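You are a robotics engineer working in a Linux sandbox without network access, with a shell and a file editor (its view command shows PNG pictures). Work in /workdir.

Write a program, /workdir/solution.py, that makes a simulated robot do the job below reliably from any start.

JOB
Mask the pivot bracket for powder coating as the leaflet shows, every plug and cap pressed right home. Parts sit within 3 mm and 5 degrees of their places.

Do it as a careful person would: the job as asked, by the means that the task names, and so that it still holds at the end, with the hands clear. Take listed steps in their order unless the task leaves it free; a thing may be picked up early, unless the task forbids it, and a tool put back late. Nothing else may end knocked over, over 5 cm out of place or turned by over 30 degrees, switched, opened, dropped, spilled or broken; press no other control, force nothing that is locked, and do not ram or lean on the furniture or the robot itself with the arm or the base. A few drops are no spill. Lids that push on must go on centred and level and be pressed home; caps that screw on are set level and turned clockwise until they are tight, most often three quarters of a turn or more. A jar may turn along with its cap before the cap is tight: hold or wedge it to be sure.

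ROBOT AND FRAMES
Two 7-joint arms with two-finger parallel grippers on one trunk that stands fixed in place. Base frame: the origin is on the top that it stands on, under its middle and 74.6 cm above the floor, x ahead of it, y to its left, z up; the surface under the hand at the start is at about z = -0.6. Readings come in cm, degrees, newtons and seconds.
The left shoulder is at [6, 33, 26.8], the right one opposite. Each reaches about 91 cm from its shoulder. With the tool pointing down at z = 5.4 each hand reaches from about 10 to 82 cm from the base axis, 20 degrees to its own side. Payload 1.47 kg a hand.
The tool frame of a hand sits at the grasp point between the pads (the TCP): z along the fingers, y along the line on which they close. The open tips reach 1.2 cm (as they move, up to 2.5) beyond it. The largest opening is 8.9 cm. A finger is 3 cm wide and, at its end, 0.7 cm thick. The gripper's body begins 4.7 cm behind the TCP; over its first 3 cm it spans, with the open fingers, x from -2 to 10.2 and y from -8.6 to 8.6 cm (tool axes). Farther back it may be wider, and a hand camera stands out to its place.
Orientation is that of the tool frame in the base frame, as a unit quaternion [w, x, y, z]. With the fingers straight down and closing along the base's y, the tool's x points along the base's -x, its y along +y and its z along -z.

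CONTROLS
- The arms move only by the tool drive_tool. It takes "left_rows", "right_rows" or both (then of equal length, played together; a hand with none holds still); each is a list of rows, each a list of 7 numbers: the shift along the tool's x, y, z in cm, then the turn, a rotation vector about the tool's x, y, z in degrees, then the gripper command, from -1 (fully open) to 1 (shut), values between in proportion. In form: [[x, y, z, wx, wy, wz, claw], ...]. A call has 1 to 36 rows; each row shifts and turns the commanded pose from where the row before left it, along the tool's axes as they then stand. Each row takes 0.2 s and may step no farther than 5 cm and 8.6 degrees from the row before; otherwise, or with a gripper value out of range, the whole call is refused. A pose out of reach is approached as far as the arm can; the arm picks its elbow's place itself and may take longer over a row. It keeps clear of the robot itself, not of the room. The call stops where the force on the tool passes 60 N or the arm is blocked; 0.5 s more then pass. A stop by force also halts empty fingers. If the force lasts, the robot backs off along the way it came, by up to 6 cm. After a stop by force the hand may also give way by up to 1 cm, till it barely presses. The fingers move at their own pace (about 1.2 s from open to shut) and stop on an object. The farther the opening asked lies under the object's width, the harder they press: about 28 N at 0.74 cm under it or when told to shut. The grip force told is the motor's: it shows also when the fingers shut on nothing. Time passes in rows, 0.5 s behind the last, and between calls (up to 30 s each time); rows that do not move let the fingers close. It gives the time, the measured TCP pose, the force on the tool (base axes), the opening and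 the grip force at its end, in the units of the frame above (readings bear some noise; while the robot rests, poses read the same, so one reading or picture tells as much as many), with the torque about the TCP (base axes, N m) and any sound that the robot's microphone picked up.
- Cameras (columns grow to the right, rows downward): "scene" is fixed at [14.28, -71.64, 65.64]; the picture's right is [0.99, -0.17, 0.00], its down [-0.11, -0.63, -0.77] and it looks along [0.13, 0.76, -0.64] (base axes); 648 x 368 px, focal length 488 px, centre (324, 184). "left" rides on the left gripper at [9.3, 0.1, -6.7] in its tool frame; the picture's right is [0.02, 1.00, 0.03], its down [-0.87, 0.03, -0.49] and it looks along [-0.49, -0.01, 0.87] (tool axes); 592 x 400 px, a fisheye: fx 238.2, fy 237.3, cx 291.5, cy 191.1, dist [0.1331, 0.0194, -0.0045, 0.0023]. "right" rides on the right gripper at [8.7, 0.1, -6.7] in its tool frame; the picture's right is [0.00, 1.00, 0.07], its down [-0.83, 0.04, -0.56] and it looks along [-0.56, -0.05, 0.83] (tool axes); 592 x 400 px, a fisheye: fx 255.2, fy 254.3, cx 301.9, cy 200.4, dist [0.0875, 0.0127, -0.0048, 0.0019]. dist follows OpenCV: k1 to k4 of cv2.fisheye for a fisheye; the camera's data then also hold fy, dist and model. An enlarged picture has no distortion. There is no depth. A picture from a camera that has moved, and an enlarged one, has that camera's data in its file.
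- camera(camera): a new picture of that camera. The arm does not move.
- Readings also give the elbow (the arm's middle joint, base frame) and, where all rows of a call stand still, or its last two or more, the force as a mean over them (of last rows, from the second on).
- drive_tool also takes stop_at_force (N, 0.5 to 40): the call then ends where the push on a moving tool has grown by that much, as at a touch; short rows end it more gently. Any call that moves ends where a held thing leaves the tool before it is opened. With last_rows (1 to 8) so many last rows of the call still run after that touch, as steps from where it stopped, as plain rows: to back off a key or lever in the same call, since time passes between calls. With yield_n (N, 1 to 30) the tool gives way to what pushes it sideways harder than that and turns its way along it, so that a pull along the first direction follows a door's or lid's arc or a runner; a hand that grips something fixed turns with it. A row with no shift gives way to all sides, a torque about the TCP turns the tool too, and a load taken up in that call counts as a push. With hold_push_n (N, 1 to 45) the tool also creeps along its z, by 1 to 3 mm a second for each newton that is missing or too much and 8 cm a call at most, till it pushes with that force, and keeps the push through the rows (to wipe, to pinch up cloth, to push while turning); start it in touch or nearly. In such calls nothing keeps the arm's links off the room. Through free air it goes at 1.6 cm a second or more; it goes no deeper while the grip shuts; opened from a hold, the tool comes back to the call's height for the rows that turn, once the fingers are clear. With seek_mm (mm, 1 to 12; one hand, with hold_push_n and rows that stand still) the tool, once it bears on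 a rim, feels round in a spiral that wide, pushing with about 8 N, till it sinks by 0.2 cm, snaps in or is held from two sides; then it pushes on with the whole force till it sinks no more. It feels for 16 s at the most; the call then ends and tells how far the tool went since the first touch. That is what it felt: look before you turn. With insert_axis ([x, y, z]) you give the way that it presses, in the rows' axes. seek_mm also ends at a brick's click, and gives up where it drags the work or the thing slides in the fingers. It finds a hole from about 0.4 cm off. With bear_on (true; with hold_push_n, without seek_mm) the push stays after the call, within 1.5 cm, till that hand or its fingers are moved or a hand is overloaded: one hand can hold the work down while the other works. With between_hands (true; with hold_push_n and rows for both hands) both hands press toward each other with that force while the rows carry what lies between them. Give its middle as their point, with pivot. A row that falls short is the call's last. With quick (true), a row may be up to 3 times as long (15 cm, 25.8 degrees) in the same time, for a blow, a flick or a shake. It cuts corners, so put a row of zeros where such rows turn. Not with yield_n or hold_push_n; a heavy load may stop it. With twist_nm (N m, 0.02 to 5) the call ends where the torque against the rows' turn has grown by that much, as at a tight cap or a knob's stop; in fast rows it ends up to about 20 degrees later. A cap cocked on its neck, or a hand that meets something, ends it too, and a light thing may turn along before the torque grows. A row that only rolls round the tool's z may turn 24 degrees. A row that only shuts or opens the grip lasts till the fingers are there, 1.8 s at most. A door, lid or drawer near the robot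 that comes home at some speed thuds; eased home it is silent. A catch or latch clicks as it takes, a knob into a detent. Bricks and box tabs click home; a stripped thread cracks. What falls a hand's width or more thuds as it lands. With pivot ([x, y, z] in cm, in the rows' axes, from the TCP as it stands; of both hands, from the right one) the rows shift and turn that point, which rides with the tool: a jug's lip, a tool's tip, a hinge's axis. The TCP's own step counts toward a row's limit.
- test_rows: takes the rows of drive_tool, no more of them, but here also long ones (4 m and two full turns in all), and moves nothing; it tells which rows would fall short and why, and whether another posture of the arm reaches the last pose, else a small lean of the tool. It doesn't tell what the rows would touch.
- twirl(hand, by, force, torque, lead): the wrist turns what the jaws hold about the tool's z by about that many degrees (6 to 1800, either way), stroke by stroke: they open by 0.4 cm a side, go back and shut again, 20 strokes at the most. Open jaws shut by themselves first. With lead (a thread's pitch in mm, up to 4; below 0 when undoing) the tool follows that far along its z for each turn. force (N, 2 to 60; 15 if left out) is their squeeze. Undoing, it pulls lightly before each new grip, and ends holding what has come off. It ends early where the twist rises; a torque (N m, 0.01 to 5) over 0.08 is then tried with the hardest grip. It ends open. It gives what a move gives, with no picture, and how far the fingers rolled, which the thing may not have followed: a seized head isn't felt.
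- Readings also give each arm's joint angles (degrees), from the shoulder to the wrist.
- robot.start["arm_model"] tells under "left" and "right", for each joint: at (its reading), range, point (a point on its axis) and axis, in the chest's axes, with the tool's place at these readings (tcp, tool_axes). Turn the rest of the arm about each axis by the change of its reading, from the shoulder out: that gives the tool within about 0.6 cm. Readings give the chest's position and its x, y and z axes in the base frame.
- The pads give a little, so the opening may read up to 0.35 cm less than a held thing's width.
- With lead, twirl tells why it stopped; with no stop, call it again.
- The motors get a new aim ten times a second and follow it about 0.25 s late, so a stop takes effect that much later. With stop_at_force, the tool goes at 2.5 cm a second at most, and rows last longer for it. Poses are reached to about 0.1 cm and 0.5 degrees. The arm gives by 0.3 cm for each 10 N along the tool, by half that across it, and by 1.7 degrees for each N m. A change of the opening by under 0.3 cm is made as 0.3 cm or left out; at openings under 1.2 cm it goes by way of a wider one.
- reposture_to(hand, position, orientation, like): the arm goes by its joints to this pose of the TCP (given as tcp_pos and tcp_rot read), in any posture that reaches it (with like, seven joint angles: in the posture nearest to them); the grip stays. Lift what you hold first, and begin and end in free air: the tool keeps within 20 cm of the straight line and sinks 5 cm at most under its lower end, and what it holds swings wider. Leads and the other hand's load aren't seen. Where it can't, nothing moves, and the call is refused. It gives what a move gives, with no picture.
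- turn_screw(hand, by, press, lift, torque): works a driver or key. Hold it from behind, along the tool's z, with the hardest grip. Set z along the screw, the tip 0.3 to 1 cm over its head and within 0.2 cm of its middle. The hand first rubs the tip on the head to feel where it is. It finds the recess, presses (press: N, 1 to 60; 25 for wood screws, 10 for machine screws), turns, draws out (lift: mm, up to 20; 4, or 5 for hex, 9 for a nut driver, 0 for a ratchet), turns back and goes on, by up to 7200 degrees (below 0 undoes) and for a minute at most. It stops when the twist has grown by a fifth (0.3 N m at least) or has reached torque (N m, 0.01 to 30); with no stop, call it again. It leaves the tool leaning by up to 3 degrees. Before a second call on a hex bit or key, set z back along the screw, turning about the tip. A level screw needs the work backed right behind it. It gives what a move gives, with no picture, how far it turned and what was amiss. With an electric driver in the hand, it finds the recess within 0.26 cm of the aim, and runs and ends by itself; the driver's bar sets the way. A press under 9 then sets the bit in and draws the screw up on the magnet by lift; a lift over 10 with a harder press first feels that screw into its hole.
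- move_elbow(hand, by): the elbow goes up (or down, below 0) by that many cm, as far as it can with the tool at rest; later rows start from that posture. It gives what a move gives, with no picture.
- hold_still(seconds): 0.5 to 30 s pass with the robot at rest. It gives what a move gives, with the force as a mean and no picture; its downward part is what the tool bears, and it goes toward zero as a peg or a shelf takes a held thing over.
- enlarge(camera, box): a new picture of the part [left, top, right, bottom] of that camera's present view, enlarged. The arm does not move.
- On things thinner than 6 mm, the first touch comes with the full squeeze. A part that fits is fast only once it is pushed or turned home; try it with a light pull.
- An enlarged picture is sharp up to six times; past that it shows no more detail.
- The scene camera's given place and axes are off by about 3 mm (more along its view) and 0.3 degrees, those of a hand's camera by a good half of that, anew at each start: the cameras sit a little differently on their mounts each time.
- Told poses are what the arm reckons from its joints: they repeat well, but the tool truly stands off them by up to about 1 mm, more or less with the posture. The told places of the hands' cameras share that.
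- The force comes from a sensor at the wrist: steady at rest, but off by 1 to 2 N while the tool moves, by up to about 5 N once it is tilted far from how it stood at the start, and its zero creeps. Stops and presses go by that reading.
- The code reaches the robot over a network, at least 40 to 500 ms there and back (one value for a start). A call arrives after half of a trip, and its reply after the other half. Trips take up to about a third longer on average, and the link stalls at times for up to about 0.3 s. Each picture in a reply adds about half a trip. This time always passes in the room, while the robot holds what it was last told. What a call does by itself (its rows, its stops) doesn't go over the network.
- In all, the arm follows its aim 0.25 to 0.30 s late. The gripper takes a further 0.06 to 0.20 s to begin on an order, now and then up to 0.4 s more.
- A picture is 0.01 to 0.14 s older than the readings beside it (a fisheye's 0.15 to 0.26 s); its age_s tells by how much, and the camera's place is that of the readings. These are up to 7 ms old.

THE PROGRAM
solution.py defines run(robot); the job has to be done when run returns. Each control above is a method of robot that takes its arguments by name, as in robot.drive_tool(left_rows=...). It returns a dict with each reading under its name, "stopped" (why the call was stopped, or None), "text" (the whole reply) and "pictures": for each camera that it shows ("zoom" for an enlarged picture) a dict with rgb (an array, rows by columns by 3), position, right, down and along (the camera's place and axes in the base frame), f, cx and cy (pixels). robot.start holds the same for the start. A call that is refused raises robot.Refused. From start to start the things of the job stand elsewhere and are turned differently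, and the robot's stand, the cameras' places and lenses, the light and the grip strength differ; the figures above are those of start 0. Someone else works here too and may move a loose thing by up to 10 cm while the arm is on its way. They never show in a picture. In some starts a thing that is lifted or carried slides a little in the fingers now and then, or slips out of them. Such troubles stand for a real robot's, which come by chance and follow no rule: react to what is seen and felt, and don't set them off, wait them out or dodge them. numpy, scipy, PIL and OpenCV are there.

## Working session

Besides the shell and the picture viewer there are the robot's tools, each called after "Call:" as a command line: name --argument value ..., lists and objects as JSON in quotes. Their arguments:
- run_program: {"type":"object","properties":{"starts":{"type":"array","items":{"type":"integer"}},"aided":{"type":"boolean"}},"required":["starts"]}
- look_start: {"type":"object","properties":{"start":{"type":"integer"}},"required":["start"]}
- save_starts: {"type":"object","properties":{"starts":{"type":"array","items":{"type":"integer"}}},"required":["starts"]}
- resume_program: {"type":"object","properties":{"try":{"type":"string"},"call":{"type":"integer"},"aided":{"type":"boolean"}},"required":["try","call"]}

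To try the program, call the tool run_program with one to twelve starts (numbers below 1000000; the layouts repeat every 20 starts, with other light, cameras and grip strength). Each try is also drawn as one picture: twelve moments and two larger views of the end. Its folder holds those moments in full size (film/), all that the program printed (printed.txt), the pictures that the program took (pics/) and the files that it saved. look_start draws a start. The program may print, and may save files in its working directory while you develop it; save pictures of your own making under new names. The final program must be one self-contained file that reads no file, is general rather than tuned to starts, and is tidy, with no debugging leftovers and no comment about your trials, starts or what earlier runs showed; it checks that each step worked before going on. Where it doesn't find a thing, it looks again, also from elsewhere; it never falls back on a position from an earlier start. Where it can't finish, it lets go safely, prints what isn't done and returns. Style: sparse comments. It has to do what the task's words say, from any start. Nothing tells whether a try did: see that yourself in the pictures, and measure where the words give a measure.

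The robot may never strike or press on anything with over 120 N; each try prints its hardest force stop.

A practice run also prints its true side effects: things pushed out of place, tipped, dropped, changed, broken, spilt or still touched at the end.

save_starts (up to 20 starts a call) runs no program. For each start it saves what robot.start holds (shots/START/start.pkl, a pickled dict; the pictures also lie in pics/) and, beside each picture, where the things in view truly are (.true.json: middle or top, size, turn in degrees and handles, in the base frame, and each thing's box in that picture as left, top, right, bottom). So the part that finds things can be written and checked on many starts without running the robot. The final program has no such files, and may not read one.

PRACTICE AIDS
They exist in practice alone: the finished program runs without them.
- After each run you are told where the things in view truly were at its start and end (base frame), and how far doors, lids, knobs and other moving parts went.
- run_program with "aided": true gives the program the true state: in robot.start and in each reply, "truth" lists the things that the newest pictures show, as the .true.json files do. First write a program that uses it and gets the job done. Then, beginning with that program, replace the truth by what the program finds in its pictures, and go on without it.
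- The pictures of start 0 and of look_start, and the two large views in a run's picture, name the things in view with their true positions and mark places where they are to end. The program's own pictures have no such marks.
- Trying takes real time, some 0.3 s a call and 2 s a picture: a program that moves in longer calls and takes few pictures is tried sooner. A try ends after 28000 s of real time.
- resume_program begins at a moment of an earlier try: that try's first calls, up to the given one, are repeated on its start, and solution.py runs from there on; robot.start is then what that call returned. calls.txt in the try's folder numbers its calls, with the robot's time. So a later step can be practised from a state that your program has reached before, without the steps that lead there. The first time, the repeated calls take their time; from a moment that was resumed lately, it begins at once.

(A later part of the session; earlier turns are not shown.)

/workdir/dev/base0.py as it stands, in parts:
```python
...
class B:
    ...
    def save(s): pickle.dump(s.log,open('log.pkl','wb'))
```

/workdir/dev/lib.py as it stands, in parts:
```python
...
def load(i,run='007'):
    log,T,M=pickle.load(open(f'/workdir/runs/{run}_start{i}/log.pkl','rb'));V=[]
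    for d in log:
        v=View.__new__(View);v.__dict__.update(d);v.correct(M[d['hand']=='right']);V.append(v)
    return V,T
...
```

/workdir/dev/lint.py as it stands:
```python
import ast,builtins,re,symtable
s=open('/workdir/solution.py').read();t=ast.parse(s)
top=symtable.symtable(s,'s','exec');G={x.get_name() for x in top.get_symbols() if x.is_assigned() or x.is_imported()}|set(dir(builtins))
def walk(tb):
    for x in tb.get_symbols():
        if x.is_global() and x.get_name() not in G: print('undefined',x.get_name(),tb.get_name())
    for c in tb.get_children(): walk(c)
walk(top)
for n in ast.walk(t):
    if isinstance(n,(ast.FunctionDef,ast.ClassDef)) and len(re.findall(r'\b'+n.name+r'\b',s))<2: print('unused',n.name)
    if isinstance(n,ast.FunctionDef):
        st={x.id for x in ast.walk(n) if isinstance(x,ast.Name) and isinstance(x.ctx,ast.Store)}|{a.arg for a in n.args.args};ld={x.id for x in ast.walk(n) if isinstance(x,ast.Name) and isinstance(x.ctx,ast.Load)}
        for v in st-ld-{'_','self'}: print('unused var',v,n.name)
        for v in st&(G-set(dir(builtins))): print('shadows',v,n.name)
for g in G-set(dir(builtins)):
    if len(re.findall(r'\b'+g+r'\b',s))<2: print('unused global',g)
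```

```bash
cd /workdir && cat src/d_bench.py src/e_plan.py
```

```text
BOARD_TOP = 1.8
PLUG_BOARD, PEG_BOARD, TUB = (8.2, 8.2), (8.2, 6.0), (5.4, 5.4)
PEGS = [(x, y, BOARD_TOP) for x in (-5.2, 0, 5.2) for y in (-3, 3)]
PEG_RADII = [0.58, 0.58, 0.3, 0.3, 0.3, 0.3]
TUB_TOP = 9.7
LEAFLET_SLOPE = 1.85
BRACKET_BOXES = [((-7.4, -13.6, -3), (7.8, 13.6, -1.2)), ((-6.8, -13, -3), (7.2, 13, 0)), ((3.2, -13, 0), (7.2, 13, 6)),
                 ((-1.2, 11.8, -3), (1.2, 16.3, 1.4)), ((-1.2, -16.3, -3), (1.2, -11.8, 1.4))]


def board_edges(half, eye):
    """The edges of a board's top, the foot of the sides that face an eye, and the tops of its pegs."""
    feet = [(points, along) for points, along in rectangle(half, 0, 0.8)
            if np.cross(along[0], Z) @ (eye - points[0]) > 3]
    pegs = [circle(peg + Z, radius - 0.06, 14) for peg, radius in zip(PEGS, PEG_RADII) if half == PEG_BOARD]
    return joined(rectangle(half, BOARD_TOP, 0.5) + feet + pegs)


def box_distance(points, low, high):
    gap = np.maximum(np.array(low) - points, points - np.array(high))
    return norm(np.maximum(gap, 0), axis=-1) + np.minimum(gap.max(-1), 0)


def block(frame, low, high):
    return lambda points: box_distance(frame.local(points), low, high)


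def rod(foot, axis, length, radius):
    def distance(points):
        along = (points - foot) @ axis
        out = np.sqrt(np.maximum(((points - foot) ** 2).sum(-1) - along ** 2, 0))
        return box_distance(np.stack([along, out], -1), (0, -radius), (length, radius))
    return distance


def clearance(points, solids):
    """The least distance, up to 2 cm, of each set of points from any of the solids."""
    middle = points.reshape(-1, 3).mean(0)
    span = norm(points - middle, axis=-1).max() + 2
    return np.min([np.full(points.shape[:-2], 2.0)] + [s(points).min(-1) for s in solids if s(middle) < span], 0)


class Seat:
    """A place on the bracket for a plug or cap, with the way along which it goes on."""

    def __init__(self, name, kind, base, way, stroke, rank=0):
        self.name, self.kind, self.stroke, self.rank = name, kind, stroke, rank
        self.local = Part(kind, base + way * (SHANK * kind.is_plug - kind.half), way)
        self.entry = 0.65 if kind.is_plug else 1.3
        self.empty()

    def empty(self):
        self.filled = self.snapped = self.pressed = False
        self.tries = self.presses = 0

    def part(self, frame, depth=None):
        """Its part with the nose a depth past the first touch; right home if none is given."""
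        home = self.local.carried(frame.origin, frame.axes)
        return home.posed(home.centre + home.axis * (0 if depth is None else depth - self.stroke), home.axis)


class Bench:
    """What stands on the bench."""

    def __init__(self, bracket, columns):
        self.bracket, self.columns = bracket, columns
        self.boards = {}
        self.leaflet = Frame(bracket.world([10, 0, -PLATE_OVER_TABLE]), bracket.yaw)
        self.tub = None
        self.parts = []
        self.seats = ([Seat('side port', BLUE, base, X, SHANK) for base in BRACKET_PORTS]
                      + [Seat('middle bore', GREEN, BRACKET_BORE, -Z, SHANK)]
                      + [Seat('hole', RED, base, -Z, SHANK, base[2] > 0) for base in BRACKET_HOLES]
                      + [Seat('stud', YELLOW, base, -Z, 2.2, base[0] < 0) for base in BRACKET_STUDS]
                      + [Seat('pin', ORANGE, base, -Z, 2.8) for base in BRACKET_PINS])

    @property
    def table(self):
        return self.bracket.origin[2] - PLATE_OVER_TABLE

    def all_parts(self, skip=None):
        """The loose and the seated parts, without one part or seat."""
        seated = [seat.part(self.bracket) for seat in self.seats if seat.filled and seat is not skip]
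        return [part for part in self.parts if part is not skip] + seated

    def note(self, parts, apart):
        """Adds parts to the loose ones, unless they are known already."""
        for part in sorted(parts, key=lambda p: -p.score):
            if all(norm((part.centre - other.centre)[:2]) > apart for other in self.all_parts()):
                self.parts.append(part)

    def find_furniture(self, views):
        images, flat = [np.log(grey(v)) for v in views], (self.table, self.table)
        rim = outline([(8, 21, 8 * LEAFLET_SLOPE), (0, 21, 0.1), (0, -21, 0.1), (8, -21, 8 * LEAFLET_SLOPE)], 2)
        x, y, _ = self.leaflet.origin
        frame, score = match_outline(views, images, rim,
                                     [(x - 6, x + 18), (y - 27, y + 27), flat, (-48, 48)], [1.5, 1.5, 1, 4], 0.4)
        if score > 0.6:
            self.leaflet = frame
        frame, score = match_outline(views, images, rectangle(TUB, TUB_TOP, 1.5),
                                     [(20, 80), (30, 66), flat, (-45, 45)], [1.5, 1.5, 1, 10], 0.4, TUB_TOP)
        if score > 0.62:
            self.tub = frame

    def find_board(self, half, views, palettes, ranges):
        """Looks for a board within ranges of x, y and yaw; tells whether it is there."""
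        images = [np.clip(hues(p.balanced(v)).sum(-1), 0, 0.35) + 0.15 * np.log(grey(v))
                  for v, p in zip(views, palettes)]
        for other in set(self.boards) - {half}:
            rim = self.boards[other].world(joined(rectangle(other, BOARD_TOP, 2) + rectangle(other, 0, 2))[0])
            for view, image in zip(views, images):
                if ((rim - view.eye) @ view.axes[:, 2]).min() > 1:
                    cv2.fillConvexPoly(image, cv2.convexHull(view.project(rim).astype(np.int32)), float('nan'))
        top, ranges = rectangle(half, BOARD_TOP, 1.2), [*ranges[:2], (self.table, self.table), ranges[2]]
        frame, score = match_outline(views, images, top, ranges, [1.5, 1.5, 1, 9], 0.35, BOARD_TOP)
        rim = frame.world(joined(top)[0])
        seen = np.any([v.shows(rim) for v in views], 0).mean()
        if seen < 0.55 or score < 0.68 * seen:
            return False
        if half == PEG_BOARD:
            frame = min((frame, Frame(frame.origin, frame.yaw + 180)), key=lambda f: self.light_on_wide_pegs(f, views))

        def place(x):
            return Frame(frame.origin + x * [1, 1, 0], frame.yaw + 8 * x[2])

        nearest = sorted(views, key=lambda v: norm(v.eye - frame.origin))[:2]
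        shift, _ = fit_edges(nearest, lambda eye: board_edges(half, eye), place, lambda x: x / 0.3,
                             np.zeros(3), (0.6, 0.3, 0.15))
        self.boards[half] = place(shift)
        return True

    def board_tops(self):
        return np.array([frame.world((x, y, BOARD_TOP)) for (a, b), frame in self.boards.items()
                         for x in np.arange(0.7 - a, a - 0.5) for y in np.arange(0.7 - b, b - 0.5)]).reshape(-1, 3)

    @staticmethod
    def light_on_wide_pegs(frame, views):
        tops = frame.world(joined([circle(np.add(peg, Z), 0.42, 12) for peg in PEGS[:2]])[0])
        lights = [sample(np.log(grey(v)), v.project(tops[v.shows(tops)])) for v in views]
        return np.mean(np.concatenate(lights + [[5.0]]))

    def floors(self, view, pixel):
        """The heights on which a part seen at a pixel may rest, and whether they have holes."""
        tops = [(frame, (0, 0), half, BOARD_TOP, half == PLUG_BOARD) for half, frame in self.boards.items()]
        tops += [(self.bracket, (-1.8, 0), (5, 13), 0, True), (self.bracket, (5.2, 0), (2, 13), 6, True),
                 (self.bracket, (0, 0), (1, 1), 1.8, True)]
        floors, bare = [], True
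        for frame, middle, half, z, holes in tops:
            outside = (np.abs(frame.local(view.at_height(pixel, frame.origin[2] + z + 1))[:2] - middle) - half).max()
            if outside < 1.2:
                floors.append((frame.origin[2] + z, holes))
            bare &= outside > -1.2
        return floors + [(self.table, False)] * bool(bare)

    def may_hold(self, view, pixel):
        """Whether a pixel shows the part of the bench that the hands work on, not the leaflet."""
        spot = view.at_height(pixel, self.table + 1)
        sight = spot + np.linspace(0, 1, 60)[:, None] * (view.eye - spot)
        return -3 < spot[0] < 72 and abs(spot[1]) < 62 and self.leaflet_distance(sight).min() > 0

    def leaflet_distance(self, points):
        local = self.leaflet.local(points)
        above = local @ unit([-LEAFLET_SLOPE, 0, 1])
        return np.maximum(box_distance(local, (0, -21, -5), (19.3, 21, 26.5)), above)

    def grounds(self):
        """The solids with level tops, whose heights are known well."""
        return ([lambda points: points[..., 2] - self.table]
                + [block(frame, (-x, -y, -5), (x, y, BOARD_TOP)) for (x, y), frame in self.boards.items()]
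                + [block(self.bracket, *box) for box in BRACKET_BOXES])

    def ports(self):
        return [rod(self.bracket.world(port), self.bracket.axes[:, 0], 1.6, 1.45) for port in BRACKET_PORTS]

    def cover(self, spot, sight):
        """How far the bracket's wall and ports reach over a part at a spot, seen along a line of sight."""
        solids = self.ports() + [block(self.bracket, *BRACKET_BOXES[2])]
        return 2 - clearance(spot - np.arange(2, 9, 0.5)[:, None] * sight, solids)

    def obstacles(self, skip=None):
        """All other solids, without one part or seat."""
        frame = self.bracket
        solids = [self.leaflet_distance, rod(frame.origin, Z, 1.8, 1.95)] + self.ports()
        solids += [rod(foot, Z, 40, 6.2) for foot in self.columns]
        solids += [rod(seat.part(frame).nose, Z, seat.stroke, seat.kind.radius - 0.27)
                   for seat in self.seats if not seat.kind.is_plug and seat is not skip]
        if self.tub:
            solids.append(block(self.tub, (-6, -6, -5), (6, 6, TUB_TOP)))
        if PEG_BOARD in self.boards:
            solids += [rod(peg, Z, 1.0, radius) for peg, radius in zip(self.boards[PEG_BOARD].world(PEGS), PEG_RADII)
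                       if not (isinstance(skip, Part) and norm((skip.centre - peg)[:2]) < 0.5)]
        for part in self.all_parts(skip):
            solids += [rod(part.at(0), part.axis, 2 * part.kind.half, part.kind.radius),
                       rod(part.at(part.kind.held), part.axis, 0.3, part.kind.widest)]
        return solids


HOVER = 1.2


def skin(low, high, spacing):
    """Points on the faces of a box."""
    axes = [np.linspace(a, b, int((b - a) / spacing) + 2) for a, b in zip(low, high)]
    points = np.stack(np.meshgrid(*axes), -1).reshape(-1, 3)
    return points[((points == low) | (points == high)).any(1)]


class Hand:
    """Points on the fingers, as they sweep from an opening to a width, and on the hand behind them."""

    def __init__(self, width, opening):
        def rim(half, tip, sides):
            corners = [(-half, 0, -1.5), (-half, 0, tip), (half, 0, tip), (half, 0, -1.5)]
            return [np.r_[joined(outline(corners, 0.4))[0], corners] + k * y * Y for y in sides for k in (1, -1)]

        self.width, self.opening, out = width, opening, opening / 2
        self.fingers = np.vstack(rim(PAD, TIP, np.linspace(width / 2, out + 0.6, 3)) + rim(0.8, 1.75, [out + 1.3]))
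        self.body = np.vstack([skin((-1.6, -out - 1.9, -3), (1.6, out + 1.9, -1.3), 1.5),
                               skin((-1.6, -out - 5, -6), (1.6, out + 5, -3.6), 2.5),
                               skin((-2.6, -5, -9), (3.2, 5, -4.7), 2.5), skin((-4, -5, -28), (4, 5, -9), 4.5),
                               skin((-5.7, -2.5, -12), (-3, 2.5, -8), 3), skin((7.5, -1.4, -7), (10.4, 1.4, -5.3), 2),
                               skin((3, -1.4, -11), (11.6, 1.4, -7.3), 2)])

    def risk(self, bench, tcps, axes, skip=None):
        """The cost of coming near things at each of some TCP places; infinite where it would touch."""
        grounds, others = bench.grounds(), bench.obstacles(skip)
        tips = tcps[:, None] + self.fingers @ axes.T
        room = np.minimum(clearance(tips + 0.45 * Z, grounds), clearance(tips, others))
        room[clearance(tips, grounds) < 0.04] = 0
        free = room > 0.1
        if free.any():
            body = tcps[free, None] + self.body @ axes.T
            room[free] = np.minimum(room[free], clearance(body, grounds + others) - 0.6)
        return np.where(room > 0.1, 6 * np.maximum(1 - room / 0.55, 0) ** 2, np.inf)


def pad_depth(points):
    """How far points in the tool's frame lie inside the pads' edges."""
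    return np.minimum(PAD - np.abs(points[..., 0]), TIP - points[..., 2])


def grip_places(part, yaw, tilt, gaps, spacing):
    """TCP places round a part, with the fingertips at these gaps over its floor."""
    tips = (np.array([[PAD, 0, TIP], [-PAD, 0, TIP]]) @ tool_axes(yaw, tilt).T)[:, 2].min()
    places = np.stack(np.meshgrid(np.arange(-4, 4.01, spacing), part.lowest + np.array(gaps) - tips), -1)
    return part.centre * [1, 1, 0] + places.reshape(-1, 2) @ [level(yaw), Z]


def side_grips(part, yaw, tilt):
    """TCP places and the cost of taking a part by its barrel from each; infinite where the pads don't hold it."""
    kind, axes = part.kind, tool_axes(yaw, tilt)
    tcps = grip_places(part, yaw, tilt, np.arange(0.06, 3.2, 0.15), 0.2)
    axis, back = part.axis @ axes, (part.at(0) - tcps) @ axes
    barrel = pad_depth(back[:, None] + np.linspace(0.2, kind.held, 40)[:, None] * axis) - 0.05
    contact = (barrel > 0).mean(1) * (kind.held - 0.2)
    chord = np.linspace(-1, 1, 15)[:, None] * np.sqrt(kind.widest ** 2 - kind.radius ** 2) * np.cross(Y, axis)
    flange = pad_depth(back[:, None] + kind.held * axis + chord).max(1)
    cover = PAD * abs(axis[0]) + TIP * axis[2] - back @ axis
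    cost = (4 * np.maximum(1.5 - contact, 0) ** 2 + np.maximum(1.0 - barrel.max(1), 0)
            + 2 * np.maximum(cover - 2 * kind.half + (0.9 if kind.is_plug else 0), 0) + 0.02 * np.abs(back[:, 0]))
    return tcps, np.where((contact > 0.7) & (barrel.max(1) > 0.2) & (flange < -0.12), cost, np.inf)


def end_grips(part, yaw, tilt):
    """Likewise for taking a lying part by its two ends, squarely or askew."""
    tcps = grip_places(part, yaw, tilt, [0.06], 0.2)
    middle = (part.centre - tcps) @ tool_axes(yaw, tilt)
    depth = pad_depth(middle)
    return tcps, np.where(depth > 0.3, 2 * np.maximum(0.8 - depth, 0) + 0.1 * np.abs(middle[:, 0]), np.inf)


def flange_grips(part, yaw, tilt):
    """Likewise for taking it across its flange, which is only good for moving it."""
    tcps = grip_places(part, yaw, tilt, np.arange(0.06, 3.2, 0.25), 0.4)
    flange = (part.flange - tcps) @ tool_axes(yaw, tilt)
    depth = pad_depth(flange)
    cost = 3 * np.maximum(0.5 - depth, 0) + 0.5 * (TIP - flange[:, 2])
    return tcps, np.where((depth > 0.15) & (depth < 1.1), cost, np.inf)


def lean_of(held):
    """The angle of a held part's axis from the fingers' direction toward the camera side."""
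    return float(np.degrees(np.arctan2(held.axis[0], held.axis[2])))


def by_ends(held):
    return abs(held.axis[1]) > 0.3


def grip_width(held):
    if by_ends(held):
        return held.kind.reach(held.axis, Y) + held.kind.reach(held.axis, -Y)
    return 2 * (held.kind.widest if pad_depth(held.flange) > 0.15 else held.kind.radius)


def attitudes(held, axis):
    """The yaws and tilts at which a held part points along an axis."""
    if by_ends(held):
        turned = {tilt: tool_axes(0, tilt) @ held.axis for tilt in (0, -15, 15, -30, 30, 45)}
        found = [(heading(axis) - heading(a), tilt) for tilt, a in turned.items()
                 if max(abs(a[2]), abs(axis[2])) < 0.37]
    elif abs(axis[2]) > 0.97:
        found = [(yaw, -lean_of(held)) for yaw in range(0, 360, 15)]
    else:
        found = [(heading(axis), between(axis, -Z) - lean_of(held)),
                 (heading(axis) + 180, -between(axis, -Z) - lean_of(held))]
    return [(yaw, tilt) for yaw, tilt in found if -47 < tilt < 66]


def tilt_cost(tilt):
    return (tilt / 55) ** 2 if tilt > 0 else (tilt / 36) ** 2 + (tilt / 44) ** 8


class Planner:
    """Chooses how an arm takes a part and how it sets it on a seat or lays it down."""

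    def __init__(self, arm, bench):
        self.arm, self.bench = arm, bench
        self.strains, self.reached = {}, {}

    def route(self, tcp, yaw, tilt):
        """The lowest way to a pose that clears everything, with room for a part in the fingers."""
        hand = Hand(0, max(self.arm.opening, 3))
        points = np.vstack([hand.fingers[::6], hand.body, skin((-3.5, -1.5, 2), (3.5, 1.5, 4.3), 1.5)])
        solids = self.bench.grounds() + self.bench.obstacles()
        best = None
        for over in self.bench.table + np.array([11, 14, 17, 20, 26, 34]):
            poses = self.arm.route(tcp, yaw, tilt, over)
            crossing = self.arm.path(poses[:-1], 2, 10)[len(self.arm.path(poses[:1], 2, 10)) - 1:]
            room = min(clearance(p[:3] + points @ tool_axes(*p[3:]).T, solids) for p in crossing)
            if best is None or room > best[0] + 0.1:
                best = room, poses
            if room > 1.5:
                break
        return best[1]

    def strain(self, tcp, yaw, tilt, bound):
        """The arm's cost of a pose; infinite if that passes a bound or the arm can't get there."""
        key = tuple(np.rint(np.r_[tcp / 2, wrap(yaw), tilt]))
        if key not in self.strains:
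            self.strains[key] = self.arm.strain(tcp, yaw, tilt)
        if self.strains[key] < bound and key not in self.reached:
            self.reached[key] = self.arm.can(self.route(tcp, yaw, tilt))
        return self.strains[key] if self.strains[key] < bound and self.reached[key] else np.inf

    def seat_goals(self, kind):
        frame = self.bench.bracket
        return [(0.7 * seat.rank + 0.06 * seat.tries, seat.part(frame, seat.entry), seat)
                for seat in self.bench.seats if seat.kind is kind and not seat.filled]

    def free_goals(self, part, away_from=None):
        """Poses on the bare table from which a part is easy to take again."""
        bench, arm, kind = self.bench, self.arm, part.kind
        spots = np.array([(x, y, bench.table + 0.5) for x in range(16, 56, 2) for y in range(-46, 47, 2)], float)
        solids = bench.grounds()[1:] + bench.obstacles(part)
        solids += [] if away_from is None else [rod(away_from - 9 * Z, Z, 9, 2)]
        room = np.min([solid(spots) for solid in solids], 0)
        reach = norm((spots - arm.shoulder)[:, :2], axis=1)
        cost = np.abs(reach - 40) / 8 + norm(spots - part.centre, axis=1) / 40 + np.maximum(8 - room, 0) / 2
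        hand, goals, used = Hand(0, 6), [], []
        for k in np.argsort(cost):
            spot = spots[k] - 0.5 * Z
            if len(used) == 3 or room[k] < 4 or any(norm(spot - u) < 8 for u in used):
                continue
            for aside in (-120, -80, -40, 0, 40, 80, 120):
                yaw = arm.bearing(spot) + aside * arm.sign
                if kind is BLUE and not part.upright:
                    again = spot + 4 * Z, yaw + 100, 0
                else:
                    again = spot + 3.5 * Z - 2 * level(yaw), yaw, 55
                if hand.risk(bench, again[0][None], tool_axes(*again[1:]), part)[0] + arm.strain(*again) > 0:
                    continue
                used += [] if used and used[-1] is spot else [spot]
                lying = [turn(Z * (yaw - 80 * (kind is BLUE))) @ turn(-Y * rise) @ X for rise in kind.rests]
                poses = [(0, lying[0])] if kind is BLUE else list(zip((2, 4), lying))
                for extra, axis in poses + [(9 * (kind is RED), -Z)]:
                    laid = Part(kind, spot + (kind.reach(axis, -Z) + 0.1) * Z, axis)
                    goals.append((extra + 0.2 * cost[k] + abs(aside + 60) / 300, laid, None))
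        return goals

    def placing(self, held, goals, bound=np.inf, part=None):
        """The cheapest (cost, seat, pose) that brings a held part to one of the goals, if any."""
        hand, best = Hand(grip_width(held), grip_width(held) + 0.7), None
        liked = self.bench.bracket.yaw - self.arm.sign * 130
        options = [(cost + tilt_cost(tilt) + 0.3 * (wrap(yaw - liked) / 90) ** 2 * bool(seat), yaw, tilt, goal, seat)
                   for cost, goal, seat in goals for yaw, tilt in attitudes(held, goal.axis)]
        for cost, yaw, tilt, goal, seat in sorted(options, key=lambda o: o[0]):
            if cost >= bound:
                break
            axes = tool_axes(yaw, tilt)
            tcp = goal.nose - axes @ held.nose if seat else goal.centre - axes @ held.centre
            cost += hand.risk(self.bench, tcp[None], axes, seat or part)[0]
            if cost < bound and seat and not goal.upright:
                cost += hand.risk(self.bench, tcp[None] - (HOVER + seat.entry) * goal.axis, axes, seat)[0]
            if cost < bound:
                cost += self.strain(tcp, yaw, tilt, bound - cost)
            if cost < bound:
                bound, best = cost, (cost, seat, (tcp, yaw, tilt))
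        return best

    def picks(self, part, goals):
        """The hand's attitudes for taking a part, each with its own cost and the least of placing it."""
        if part.upright:
            ways = [(yaw, side_grips, 0) for yaw in range(0, 360, 15)]
        else:
            ways = [(heading(part.axis) + by, end_grips if by % 180 else side_grips, 7 if by % 90 else by % 180 / 90)
                    for by in np.arange(0, 360, 22.5)]
        ways += [(yaw, flange_grips, 12) for yaw, _, _ in ways if abs(level(yaw + 90) @ part.axis) < 0.29]
        for yaw, grips, extra in ways:
            aside = wrap(yaw - self.arm.bearing(part.centre)) * self.arm.sign
            for tilt in (-40, -35, -30, -20, -10, 0, 10, 20, 30, 45, 50, 55, 60):
                held = part.in_tool(part.centre, tool_axes(yaw, tilt))
                later = [cost + tilt_cost(t) for cost, goal, _ in goals for _, t in attitudes(held, goal.axis)[:2]]
                if later:
                    tried = sum(norm(spot - part.centre) < 1.5 and abs(wrap(y - yaw)) < 25 and abs(t - tilt) < 18
                                for spot, y, t in self.arm.grips_tried)
                    cost = tilt_cost(tilt) + 0.15 * ((aside + 70) / 90) ** 2 + extra + 2 * tried ** 2
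                    yield cost, min(later), yaw, tilt, grips

    def plan(self, part, goals, bound):
        """The cheapest (cost, hand, pose) for taking a part to one of the goals, if any is under a bound."""
        best, hopeless = None, set()
        for own, later, yaw, tilt, grips in sorted(self.picks(part, goals), key=lambda p: p[0] + p[1]):
            if own + later >= bound:
                break
            tcps, costs = grips(part, yaw, tilt)
            keep = np.argsort(costs)[:min(np.sum(own + later + costs < bound), 80)]
            axes, tcps, costs = tool_axes(yaw, tilt), tcps[keep], costs[keep]
            if not len(keep) or own + later + self.arm.strain(tcps[0], yaw, tilt) >= bound:
                continue
            width = grip_width(part.in_tool(tcps[0], axes))
            options = []
            for play, extra in ((0.9, 0), (0.5, 0.8)):
                if not options or min(o[0] for o in options) > own + costs[0] + extra:
                    hand = Hand(width, width + play)
                    totals = own + extra + costs + hand.risk(self.bench, tcps, axes, part)
                    options += [(total, hand, tcp) for total, tcp in zip(totals, tcps)]
            for cost, hand, tcp in sorted(options, key=lambda o: o[0])[:4]:
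                held = part.in_tool(tcp, axes)
                key = tuple(np.round(np.r_[held.centre, held.axis], 1))
                cost += np.inf if key in hopeless else self.strain(tcp, yaw, tilt, bound - cost - later)
                if cost + later >= bound:
                    continue
                placed = self.placing(held, goals, bound - cost, part)
                if placed:
                    best = cost + placed[0], hand, (tcp, yaw, tilt)
                    bound = best[0] - 0.15
                else:
                    hopeless.add(key)
        return best
```

```bash
cd /workdir && cat src/f_job.py
```

```text
TOUCH_FORCE = 5
ENTRY_FORCE = 17
CAP_FORCE = 28
HOME_FORCE = 50
SQUEEZE = {BLUE: 0.9, GREEN: 0.9, RED: 0.9, YELLOW: 0.45, ORANGE: 0.6}
SURVEYS = [[(40, 100), (10, 110)], [(42, -40), (20, 60), (-4, 140)]]
NUDGES = np.array([(0, 0), (0, 0), (1, 0), (-1, 0), (0.5, 0.9), (0.5, -0.9),
                   (2, 0), (-2, 0), (-0.5, 0.9), (-0.5, -0.9)])


class Job:
    def __init__(self, robot):
        self.robot = robot
        self.arms = [Arm(robot, 'left'), Arm(robot, 'right')]
        self.bench = self.held = self.taken = None
        self.frames, self.palettes = {}, {}
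        self.troubles, self.laid = [], []

    @staticmethod
    def rest_pose(arm):
        return arm.viewpoint(np.array([32, 35 * arm.sign, 0]), -100 * arm.sign, 20, 42)

    def rest(self):
        arm, pose = self.arm, self.rest_pose(self.arm)
        route = arm.route(*pose, 30)
        arm.follow(route if arm.can(route) else route[:1])
        arm.unwind(*pose)
        arm.move(arm.route(*pose, 30))

    def use(self, arm):
        if arm is not self.arm:
            self.rest()
        self.arm = arm
        if self.bench:
            self.bench.bracket = self.frames.get(arm, self.bench.bracket)

    def go(self, tcp, yaw, tilt):
        """Goes over everything to a pose; low over the bench it comes down slowly and stops at a touch."""
        arm = self.arm
        route = Planner(arm, self.bench).route(tcp, yaw, tilt)
        if not arm.can(route):
            self.rest()
            route = Planner(arm, self.bench).route(tcp, yaw, tilt)
            if not arm.can(route):
                raise Miss('a pose is out of reach')
        over, yaw, _ = route[-2]
        descent = min(over[2], self.bench.table + 15) - tcp[2]
        if descent > 0.5:
            arm.move(route[:-1] + [(tcp + descent * Z, yaw, tilt)])
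            arm.move(route[-1:], 1, stop_at_force=12)
        else:
            arm.move(route)

    def overview(self, y, yaw):
        """A whole picture and two enlarged ones from high over a strip of the bench."""
        arm = self.arm
        arm.set_opening(WIDE_OPEN)
        arm.move(arm.route(*arm.viewpoint(np.array([32, y * arm.sign, 0]), -yaw * arm.sign, 20, 42), 30))
        return arm, arm.snapshot(), [arm.zoom(np.array([x, (y + 1) * arm.sign, 0]), 19) for x in (17, 45)]

    def calibrate_hand(self, frame):
        """Finds the bracket in this arm's own reckoning, by sight and by a touch on its wall."""
        arm, views, middle = self.arm, [], frame.world([0, 0, 3])
        arm.set_opening(0)
        for yaw, tilt in ((20, 30), (90, 10), (160, -25), (160, 5)):
            arm.move(arm.route(*arm.viewpoint(middle, frame.yaw - arm.sign * yaw, tilt, 27), 20))
            views.append(arm.zoom(middle, 14))
        frame, _ = search_bracket(views, np.append(frame.origin, frame.yaw), (4, 4, 1, 10))
        frame, _, agree = calibrate(views, frame)
        if agree < 0.5:
            raise Miss('the bracket is not seen clearly')
        top = frame.world([5.2, 0, 6 + TIP])
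        arm.move(arm.route(top + 1.2 * Z, frame.yaw - arm.sign * 160, 0, 16))
        if not arm.feel(top - Z):
            raise Miss('the bracket is not where it was seen')
        self.frames[arm], arm.mount, _ = calibrate(views, frame, arm.tcp[2] - 6 - TIP)

    def find_bracket(self, round_):
        shots = []
        for arm in self.arms:
            self.arm = arm
            self.rest()
        for arm in self.arms:
            self.use(arm)
            shots += [self.overview(y, yaw) for y, yaw in ((42, 50), (35, 100), (10, 110 + 15 * round_))]
            frame, score = search_bracket([whole for _, whole, _ in shots])
            if score < 0.6 or round_:
                shots.append(self.overview(-4, 140))
                frame, score = search_bracket([whole for _, whole, _ in shots])
            self.calibrate_hand(frame)
        self.bench = Bench(self.frames[self.arm], [-Z] + [arm.shoulder * [1, 1, 0] - Z for arm in self.arms])
        for arm in self.arms:
            own = [tile for owner, _, tiles in shots if owner is arm for tile in tiles]
            self.palettes[arm] = Palette(own, self.bench)
        self.take_stock(shots)

    def take_stock(self, shots):
        bench = self.bench
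        for arm, whole, tiles in shots:
            for view in [whole] + tiles:
                view.correct(arm.mount)
        wholes, palettes = [s[1] for s in shots], [self.palettes[s[0]] for s in shots]
        bench.find_furniture(wholes)
        known, bench.boards = bench.boards, {}
        for half, turns in ((PLUG_BOARD, 81), (PEG_BOARD, 171)):
            bench.find_board(half, wholes, palettes, [(8, 60), (-56, 56), (0, turns)])
        bench.boards = {**known, **bench.boards}
        bench.parts = []
        bench.note([part for arm, _, tiles in shots for tile in tiles
                    for part in find_parts(tile, self.palettes[arm], bench)], 1.3)

    def survey(self, round_):
        """Looks over the whole bench, from other sides each round."""
        shots = []
        for arm in sorted(self.arms, key=lambda a: a is not self.arm):
            self.use(arm)
            shots += [self.overview(y, yaw) for y, yaw in SURVEYS[round_ % 2]]
        self.take_stock(shots)

    def close_view(self, spot, other=None):
        """A picture of a spot from nearby; from another side than an earlier view, if one is given."""
        arm, bench, poses = self.arm, self.bench, []
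        for aside in range(-150, 151, 30):
            for tilt in (25, 10, -5, -20, 50):
                yaw = arm.bearing(spot) + aside
                sight = tool_axes(yaw, tilt - 25)[:, 2]
                if not other or between(sight, spot - other.eye) > 22:
                    cost = abs(yaw - arm.yaw) / 90 + abs(aside * arm.sign + 60) / 200 + abs(tilt - 15) / 25
                    cost += bench.cover(spot, sight) - 0.5 * (tilt == 25)
                    poses.append((cost, arm.viewpoint(spot, yaw, tilt, 25)))
        arm.set_opening(3)
        planner, hand = Planner(arm, bench), Hand(0, 3)
        for _, (tcp, yaw, tilt) in sorted(poses, key=lambda p: p[0]):
            if hand.risk(bench, tcp[None], tool_axes(yaw, tilt))[0] == 0 and planner.strain(tcp, yaw, tilt, 2) < 2:
                self.go(tcp, yaw, tilt)
                return arm.zoom(spot, 12)
        raise Miss('there is no viewpoint')

    def look_closely(self, spot):
        """Places the parts and boards round a spot from two viewpoints."""
        bench, palette = self.bench, self.palettes[self.arm]
        views = [self.close_view(spot)]
        views.append(self.close_view(spot, views[0]))
        for half, frame in list(bench.boards.items()):
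            (x, y, _), yaw = frame.origin, frame.yaw
            near = [(x - 1.5, x + 1.5), (y - 1.5, y + 1.5), (yaw - 9, yaw + 9)]
            far = [(x - 12, x + 12), (y - 12, y + 12), (0, 171)]
            in_view = (np.abs(frame.local(spot)[:2]) - half).max() < 3
            if in_view and not bench.find_board(half, views, [palette] * 2, near):
                bench.find_board(half, views + [self.arm.snapshot()], [palette] * 3, far)
        found = []
        for view, other in (views, views[::-1]):
            for part in find_parts(view, palette, bench):
                if any(view.spacing(part.centre, p.centre) < 0.6 for p in found):
                    continue
                if other.shows(part.centre):
                    images = [palette.strength(v, part.kind) for v in (view, other)]
                    part = settle_pose(part.options, [view, other], images)
                else:
                    part.score = 0.41
                if part.score > 0.4:
                    found.append(part)

        def outdated(part):
            surroundings = part.centre + 2 * np.r_[np.eye(3), -np.eye(3)]
            return (all(view.shows(surroundings).all() for view in views) or norm(part.centre - spot) < 3
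                    or any(norm((part.centre - new.centre)[:2]) < 1.2 for new in found))

        bench.parts = [part for part in bench.parts if not outdated(part)]
        bench.note(found, 1.0)

    def pick(self, part, hand, pose):
        arm, (tcp, yaw, tilt) = self.arm, pose
        arm.grips_tried.append((part.centre, yaw, tilt))
        arm.set_opening(hand.opening)
        self.go(tcp + 5 * Z, yaw, tilt)
        view = arm.zoom(part.centre, 3.5)
        image = self.palettes[arm].strength(view, part.kind)
        seen = refine(part, [view], [image], at_rest(part, 0.005, 0.1), WIDE_SEARCH)
        if seen.score < 0.45 or norm(seen.centre - part.centre) > 0.5 or between(seen.axis, part.axis) > 12:
            raise Miss('the part has moved')
        swing = 0 if part.upright else wrap(heading(seen.axis) - heading(part.axis))
        tcp = seen.centre + turn(Z * swing) @ (tcp - part.centre)
        arm.move([(tcp + 3.8 * Z, arm.yaw + swing, tilt)])
        if arm.feel(tcp + 2 * Z) or (arm.feel(tcp) and arm.tcp[2] > tcp[2] + 0.25):
            raise Miss('the fingers met something')
        held = seen.in_tool(arm.tcp, arm.axes)
        askew = by_ends(held) and abs(held.axis[1]) < 0.93
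        arm.grip(0 if askew else hand.width - (0.45 if by_ends(held) else SQUEEZE[part.kind]))
        if not arm.holding or not (askew or -0.55 < arm.opening - hand.width < 0.3):
            arm.grip(hand.opening)
            raise Miss('the grip missed')
        self.held = held.posed(held.centre * [1, 0, 1], held.axis * ([1, 1, 1] if by_ends(held) else [1, 0, 1]))
        self.bench.parts.remove(part)
        arm.grips_tried.pop()
        arm.shift(2.5 * Z, 0.5)
        if not by_ends(held):
            lifted = self.see_held(arm.zoom(seen.centre + 2.5 * Z, 5), self.held.axis)
            if lifted.score > 0.45 and norm(lifted.nose - self.held.nose) > 0.7:
                self.held = lifted
                raise Miss('the part has slid in the fingers')

    def see_held(self, view, taken_axis, lean=None):
        """The held part in the tool's frame as a picture shows it, even if it has slid down."""
        arm, kind = self.arm, self.held.kind
        # The bright plate bleeds into the outline of a part in the fingers' shade.
        brush = cv2.getStructuringElement(cv2.MORPH_ELLIPSE, (5, 5) if kind is YELLOW else (3, 3))
        image = cv2.dilate(self.palettes[arm].purity(view, kind), brush)
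        if not kind.is_plug:
            view = view.squashed(np.clip(arm.opening / 2 / kind.radius, 0.5, 1))

        def fit(drop, lean):
            guess = self.held.carried(arm.tcp - drop * Z, arm.axes)
            sight = unit(guess.centre - view.eye)

            def priors(centre, axis):
                slide = centre - guess.centre
                return np.r_[slide / 0.3, slide @ sight / 0.02, (centre - arm.tcp) @ arm.axes[:, 1] / 0.03,
                             (axis @ arm.axes - taken_axis) / np.radians([lean, 0.3, lean])]

            return refine(guess, [view], [image], priors, WIDE_SEARCH).in_tool(arm.tcp, arm.axes)

        part = fit(0, lean or (1.5 if kind.is_plug else 0.3))
        if not lean and (part.score < 0.5 or norm((part.centre - self.held.centre)[::2]) > 0.2):
            def merit(p):
                return p.score - 0.5 * norm((arm.axes @ (p.centre - self.held.centre))[:2]) + 0.1 * (p is part)

            return max([part] + [fit(drop, 6) for drop in np.arange(0, 2.5, 0.25)], key=merit)
        return part

    def inspect(self, taken_axis):
        """Sees the held part and the bracket in one picture; gives the bracket's frame."""
        arm, frame = self.arm, self.bench.bracket
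        guess = self.held.carried(arm.tcp, arm.axes)
        view = arm.zoom(guess.nose, 6)
        part = self.see_held(view, taken_axis)
        if not arm.holding or part.score < 0.3:
            raise Miss('the part has slipped')
        self.held = part
        shift, _ = fit_edges([view], bracket_edges, lambda x: Frame(frame.origin + x, frame.yaw),
                             lambda x: np.append(x / 0.06, x @ guess.axis / 0.04),
                             np.zeros(3), (0.3, 0.15, 0.1, 0.06), [guess] + self.bench.all_parts())
        return Frame(frame.origin + shift, frame.yaw)

    def approach(self):
        """Brings the held part in front of a free seat and gives that seat."""
        for _ in range(2):
            planner = Planner(self.arm, self.bench)
            placed = planner.placing(self.held, planner.seat_goals(self.held.kind))
            if placed:
                _, seat, (tcp, yaw, tilt) = placed
                self.go(tcp - (HOVER + seat.entry) * seat.part(self.bench.bracket).axis, yaw, tilt)
                return seat
            self.rest()
        raise Miss('no seat can be reached with this grip')

    def stand_up(self, seat, hand):
        """Swings the hand upright round a plug whose nose is in its hole, so that it can bear on the flange."""
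        arm, poses = self.arm, []
        part = self.held.carried(arm.tcp, arm.axes)
        for tilt in np.linspace(arm.tilt, 0, 10):
            axes = tool_axes(arm.yaw, tilt)
            shift = (arm.aim_axes - axes) @ self.held.at(0.3) - 0.01 * abs(tilt - arm.tilt) * Z
            if poses and np.isinf(hand.risk(self.bench, (arm.tcp + shift)[None], axes, seat)[0]):
                break
            poses.append((arm.aim + shift, arm.yaw, tilt))
        arm.follow(poses)
        self.held = self.taken = part.in_tool(arm.tcp, arm.axes)

    def start_plug(self, seat, mouth, way):
        """Pushes a plug in till it holds, from where its nose is at the mouth; tells whether it does."""
        arm, hand = self.arm, Hand(2 * seat.kind.radius, 2 * seat.kind.radius + 0.7)
        bias, snaps, home = arm.force, arm.snaps, mouth + seat.stroke * way

        def depth_at(force):
            arm.push(home + 0.25 * way, way, force, bias)
            return (arm.tcp - mouth) @ way

        touch = depth_at(TOUCH_FORCE)
        if touch < 0.1:
            return False
        depth = depth_at(ENTRY_FORCE)
        # A plug that slides back in the fingers feels like one that goes in, but it resists no pull.
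        if arm.snaps > snaps or (depth > 0.35 and arm.tug(-way, bias)):
            has_room = np.isfinite(hand.risk(self.bench, home[None], arm.axes, seat)[0])
            if seat.kind is BLUE and arm.snaps == snaps and has_room:
                depth_at(HOME_FORCE - 4)
            return True
        self.held.centre -= self.held.axis * np.clip(depth - touch - 0.1, 0, 0.6)
        if depth < 0.35 or seat.kind is BLUE or abs(arm.tilt) < 22:
            return False
        depth_at(TOUCH_FORCE)
        self.stand_up(seat, hand)
        arm.push(arm.tcp + way, way, ENTRY_FORCE, bias)
        return arm.tug(-way, bias)

    def start_cap(self, seat, mouth, way):
        """Likewise for a cap. One that lands on its rim gives in the light grip, which only a picture shows."""
        arm, before = self.arm, self.held
        bias, sight = arm.force, unit(before.centre - arm.lens.eye)
        short = arm.push(mouth + 0.6 * way, way, 2 * TOUCH_FORCE, bias)
        after = self.see_held(arm.zoom(before.carried(arm.tcp, arm.axes).nose, 6), before.axis, 6)
        moved = max(norm((after.at(s) - before.at(s))[::2]) for s in (0, 2 * seat.kind.half))
        if moved > 0.3 or after.score < 0.4 * before.score:
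            self.held = after
            raise Miss('the part has slid in the fingers')
        if short + moved > 0.35:
            if sight @ before.axis > 0.4:
                # The touch tells what one picture can't: how far from the camera the cap is held.
                before.centre += sight * np.clip((short - 0.57) / (sight @ before.axis), -0.2, 0.2)
            return False
        arm.grip(0)
        hand = Hand(2 * seat.kind.radius, 2 * seat.kind.radius + 0.7)
        depths = np.linspace(seat.entry, seat.stroke, 5)
        free = np.isfinite(hand.risk(self.bench, mouth + depths[:, None] * way, arm.axes, seat))
        arm.push(mouth + depths[free].max(initial=seat.entry) * way, way, CAP_FORCE, bias)
        return True

    def insert(self):
        """Starts the held part on a free seat and lets go of it; gives the seat and its frame."""
        arm, kind, self.taken = self.arm, self.held.kind, self.held
        seat, planned = self.approach(), self.held
        for _ in range(len(NUDGES)):
            frame = self.inspect(self.taken.axis)
            way = seat.part(frame).axis
            if norm(self.held.centre - self.taken.centre) > 0.9 or between(self.held.axis, self.taken.axis) > 15:
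                raise Miss('the part has slid in the fingers')
            if between(arm.axes @ self.held.axis, way) > 4 or norm(self.held.nose - planned.nose) > 0.5:
                seat, planned = self.approach(), self.held
                continue
            hover, snaps = self.held.carried(arm.tcp, arm.axes).nose, arm.snaps
            nudges = 0.17 * NUDGES if kind.is_plug else 0.1 * NUDGES + [0.04, 0]
            nudge = nudges[seat.tries % len(NUDGES)] @ [unit(np.cross(arm.axes[:, 1], way)), arm.axes[:, 1]]
            seat.tries += 1
            mouth = seat.part(frame, 0).nose - arm.axes @ self.held.nose + nudge
            holds = (self.start_plug if kind.is_plug else self.start_cap)(seat, mouth, way)
            arm.relax()
            if holds:
                arm.grip(2 * kind.radius + 0.7)
                self.held, seat.filled, seat.snapped = None, True, arm.snaps > snaps
                arm.shift(-0.3 * way, 0.5)
                return seat, frame
            arm.move([(hover - arm.axes @ self.held.nose, arm.yaw, arm.tilt)], 0.5)
        raise Miss('the part does not go on')

    def seated(self, seat, frame):
        """Whether a part is seen on a seat from where the hand is."""
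        view = self.arm.zoom(seat.part(frame).centre, 4)
        image, mouth = self.palettes[self.arm].purity(view, seat.kind), seat.part(frame, 0).nose
        for depth in np.arange(seat.stroke, 0, -0.5):
            guess = seat.part(frame, depth)
            guess = Part(seat.kind, guess.centre, guess.axis, sunk=seat.kind.is_plug)

            def priors(centre, axis):
                return np.r_[np.cross(centre - mouth, axis) / 0.03, (axis - guess.axis) / np.radians(3),
                             centre - guess.centre]

            part = refine(guess, [view], [image], priors)
            if part.score > 0.45 and between(part.axis, guess.axis) < 25:
                return True
        return False

    def lost(self, seat):
        """Notes that a seat's part has to be looked for round it."""
        seat.empty()
        self.bench.parts.append(seat.part(self.bench.bracket))
        return Miss('the part is not on its seat')

    def press(self, seat, frame):
        """Presses a started part home with the shut fingers and feels how far it stands out."""
        arm, bench = self.arm, self.bench
        home = seat.part(frame)
        way, hand = home.axis, Hand(0, 0)
        seat.presses += 1
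        if home.upright:
            goal = home.at(0) + TIP * Z
            liked = frame.yaw - arm.sign * 130
            yaws = sorted(arm.bearing(goal) + np.arange(-150, 151, 15), key=lambda yaw: abs(wrap(yaw - liked)))
            yaw = min(yaws, key=lambda yaw: hand.risk(bench, goal[None], tool_axes(yaw, 0), seat)[0])
        else:
            goal, yaw = home.at(0) + 1.2 * Z - (PAD - 0.1) * way, frame.yaw + 180
        start = goal - (seat.stroke + 0.3) * way
        over = start + (2 if home.upright else 4) * Z
        self.go(over, yaw, 0)
        if arm.opening < 1.9:
            arm.grip(3)
        if not seat.snapped and not self.seated(seat, frame):
            arm.set_opening(3)
            self.go(*arm.viewpoint(home.centre, frame.yaw - arm.sign * 150, 0, 25))
            if not self.seated(seat, frame):
                raise self.lost(seat)
            self.go(over, yaw, 0)
        arm.grip(0)
        arm.move([(start, arm.yaw, 0)], 1)
        bias, snaps = arm.force, arm.snaps
        if not arm.feel(goal + 0.45 * way):
            raise self.lost(seat)
        if not seat.snapped or (goal - arm.tcp) @ way > 0.3:
            arm.push(goal + 0.5 * way, way, HOME_FORCE, bias)
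        arm.push(goal + 0.5 * way, way, 12, bias)
        proud = (goal - arm.tcp) @ way
        arm.relax()
        arm.move([(start, arm.yaw, 0)], 1)
        if proud < -0.4:
            raise self.lost(seat)
        seat.snapped |= arm.snaps > snaps
        seat.pressed = proud < 0.3 if seat.snapped else proud < 0.1 and seat.presses > 1
        if not seat.pressed:
            raise Miss('the part stands %.1f mm proud' % (10 * proud))

    def lay_down(self, away_from=None):
        """Lays the held part on the bare table: in a pose in which it rests, or else with the hand upright."""
        arm = self.arm
        for held, play in [(self.held, 0.4)] * 2 + [(self.held.posed(TIP * Z, Z), 2)]:
            planner = Planner(arm, self.bench)
            placed = planner.placing(held, planner.free_goals(held.carried(arm.tcp, arm.axes), away_from))
            if placed:
                tcp, yaw, tilt = placed[2]
                self.go(tcp + 3 * Z, yaw, tilt)
                return self.let_go(tcp - play * Z)
            self.rest()
        raise Miss('there is no room to lay the part down')

    def let_go(self, lowest):
        """Lowers the held part till it touches and opens the fingers."""
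        arm = self.arm
        arm.feel(lowest)
        arm.relax()
        arm.grip(arm.opening + 1.4)
        self.bench.parts.append(self.held.carried(arm.tcp, arm.axes))
        self.laid.append(self.bench.parts[-1].centre)
        self.held = None
        arm.shift(4 * Z, 1)

    def trouble_at(self, spot, arm=None):
        return sum(norm(spot - where) < 2.5 and arm in (None, who) for where, who in self.troubles)

    def urgency(self, part):
        """Parts that have fallen on the bracket come first, those that gave trouble last."""
        on_bracket = block(self.bench.bracket, (-7, -13, 0), (7, 13, 9))(part.centre) < 0
        return 2 * on_bracket + 0.5 * part.upright + part.centre[0] / 200 - self.trouble_at(part.centre)

    def fit_one(self, rough):
        """Takes the part seen at about this place to its seat, or else to a better place."""
        bench, kind, spot = self.bench, rough.kind, rough.centre

        def effort(arm):
            reach = norm((spot - arm.shoulder)[:2])
            return reach > 74, abs(reach - 30) - 7 * (arm is self.arm) + 22 * self.trouble_at(spot, arm)

        self.use(min(self.arms, key=effort))
        if abs(self.arm.joints[2]) > 60 or self.arm.joints[5] < 0:
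            self.rest()
        self.troubles.append((spot, self.arm))
        self.look_closely(spot)
        near = [p for p in bench.parts if p.kind is kind and norm(p.centre - spot) < 6]
        if not near:
            raise Miss('the part is no longer there')
        part = min(near, key=lambda p: norm(p.centre - spot))
        planner = Planner(self.arm, bench)
        direct = planner.plan(part, planner.seat_goals(kind), 12)
        moved_before = any(norm(part.centre - place) < 4 for place in self.laid)
        if not direct or (direct[0] > 7 and not moved_before):
            in_the_way = sorted(bench.parts, key=lambda p: norm(p.centre - part.centre))
            for other in in_the_way[:1 if direct else 3]:
                if norm(other.centre - part.centre) < 6:
                    goals = planner.free_goals(other, part.centre)
                    detour = planner.plan(other, goals, direct[0] - 1 if direct else 24)
                    if detour:
                        self.pick(other, *detour[1:])
                        return self.lay_down(part.centre)
        if not direct:
            raise Miss('the part cannot be taken from here')
        self.pick(part, *direct[1:])
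        self.press(*self.insert())

    def recover(self):
        """Takes the load off the hand, lays down what it still holds and takes it out of the way."""
        arm = self.arm
        for tries_left in (2, 1, 0):
            arm.relax()
            arm.follow([(arm.aim + 4 * Z, arm.yaw, arm.tilt)], 1)
            if self.held and not arm.holding:
                self.bench.parts.append(self.held.posed(np.append(arm.tcp[:2], self.bench.table + 1), X))
                self.held = None
            if not self.held:
                break
            with contextlib.suppress(Miss, self.robot.Refused):
                if tries_left:
                    self.lay_down()
                else:
                    self.let_go(np.append(arm.tcp[:2], self.bench.table))
        with contextlib.suppress(Miss, self.robot.Refused):
            self.rest()

    def attempt(self, step, *arguments):
        """Does a step and tells whether it worked."""
        try:
            step(*arguments)
            return True
        except (Miss, self.robot.Refused):
            self.recover()
            return False

    def fit_all(self, kind):
        bench, surveys = self.bench, 0
        seats = [seat for seat in bench.seats if seat.kind is kind]
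        for _ in range(14 + 4 * len(seats)):
            started = [seat for seat in seats if seat.filled and not seat.pressed and seat.presses < 4]
            loose = [part for part in bench.parts if part.kind is kind and self.trouble_at(part.centre) < 5]
            if started:
                self.attempt(self.press, started[0], bench.bracket)
            elif all(seat.filled for seat in seats) or (not loose and surveys > 3):
                return
            elif loose:
                if self.attempt(self.fit_one, max(loose, key=self.urgency)):
                    self.troubles.pop()
            else:
                self.attempt(self.survey, surveys)
                surveys += 1


def run(robot):
    job = Job(robot)
    if not any(job.attempt(job.find_bracket, round_) for round_ in range(3)):
        print('Not done: the bracket was not found.')
        return
    for round_ in (1, 0):
        if len(job.bench.boards) < 2 or not job.bench.tub:
            job.attempt(job.survey, round_)
    for kind in KINDS:
        job.fit_all(kind)
    job.attempt(job.rest)
    for seat in job.bench.seats:
        if not seat.pressed:
            print('Not done: a %s has no %s pressed home.' % (seat.name, seat.kind.name))
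```

```bash
cd /workdir && cat src/*.py > solution.py && python3 -m py_compile solution.py && python3 dev/lint.py | grep -v "shadows [xy] "; awk 'length>120' solution.py | wc -l; grep -n "open(\|pickle\|truth\|imwrite\|print(" solution.py; md5sum solution.py; ls shots | head -60 | tr '\n' ' '; ls shots/100 shots/100/pics; ls dev
```

```text
unused run
unused global run
0
1893:        print('Not done: the bracket was not found.')
1903:            print('Not done: a %s has no %s pressed home.' % (seat.name, seat.kind.name))
828e8547172754bc809029cc00c09baa  solution.py
0 1 10 100 101 102 103 104 105 106 107 108 109 11 110 111 112 113 114 115 116 117 118 119 12 13 14 15 16 17 18 19 2 3 4 5 6 7 8 9 shots/100:
pics
start.pkl

shots/100/pics:
000_left.json
000_left.png
000_left.true.json
000_right.json
000_right.png
000_right.true.json
000_scene.json
000_scene.png
000_scene.true.json
a.png
b.png
base0.py
boards.py
caps.py
close.py
exp.py
exp_press.py
gap.py
geom.py
ins.py
kin.py
lib.py
lint.py
m_left_0.png
m_left_12.png
m_left_18.png
m_left_6.png
m_right_0.png
m_right_12.png
m_right_18.png
m_right_6.png
m_scene_0.png
m_scene_12.png
m_scene_18.png
m_scene_6.png
miss.sh
mont.py
np.py
o1.txt
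o2.txt
pic.py
probe.py
pushstat.py
r2.py
r2data.py
r3.py
rel.py
resume.py
show.sh
slid.py
stock.py
sub.py
sum.py
t1.py
t10.py
t11.py
t12.py
t13.py
t14.py
t15.py
t16.py
t17.py
t18.py
t19.py
t2.py
t3.py
t4.py
t5.py
t6.py
t7.py
t8.py
t9.py
tri.py
tub.py
util.py
```

```bash
cd /workdir && python3 - <<'E'
import json,glob
for s in (100,105):
    for c in ('scene','right','left'):
        t=json.load(open(f'shots/{s}/pics/000_{c}.true.json'))
        items=t if isinstance(t,list) else t.get('things',t)
        print(s,c,[ (i.get('name'),i.get('box')) for i in items if 'leaf' in str(i.get('name'))] if isinstance(items,list) else {k:v for k,v in items.items() if 'leaf' in k})
E
```

```text
100 scene [('leaflet', [179, 0, 391, 169])]
100 right [('leaflet', [183, 122, 534, 368])]
100 left [('leaflet', [-36, 203, 258, 432])]
105 scene [('leaflet', [197, 73, 308, 213])]
105 right [('leaflet', [176, 208, 496, 400])]
105 left [('leaflet', [45, 171, 317, 381])]
```

View /workdir/shots/105/pics/000_scene.png

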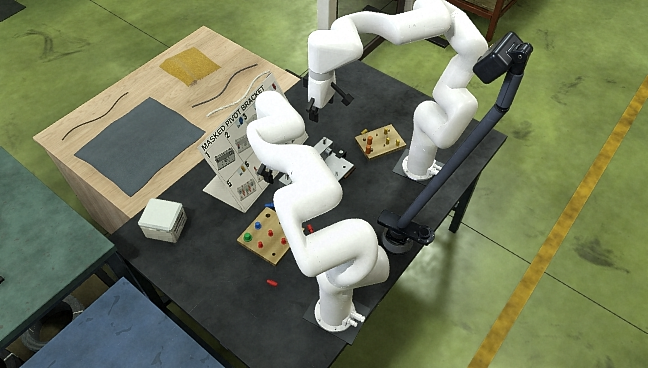

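```bash
cd /workdir && python3 - <<'E'
import json,glob
import numpy as np
from PIL import Image, ImageDraw
tiles=[]
for s in range(100,120):
    best=None
    for c in ('scene',):
        t=json.load(open(f'shots/{s}/pics/000_{c}.true.json'))
        items=t if isinstance(t,list) else t.get('things',t)
        b=[i['box'] for i in items if 'leaf' in str(i.get('name'))]
        if not b: continue
        im=Image.open(f'shots/{s}/pics/000_{c}.png').convert('RGB')
        b=b[0]; b=[max(0,b[0]),max(0,b[1]),min(im.width,b[2]),min(im.height,b[3])]
        best=im.crop(b).resize((380,340),Image.LANCZOS)
    if best:
        ImageDraw.Draw(best).text((4,4),str(s),fill=(255,0,0)); tiles.append(best)
W=Image.new('RGB',(380*5,340*4))
for k,t in enumerate(tiles): W.paste(t,(380*(k%5),340*(k//5)))
W.save('/tmp/leaf.png')
E
```

```text
(no output)
```

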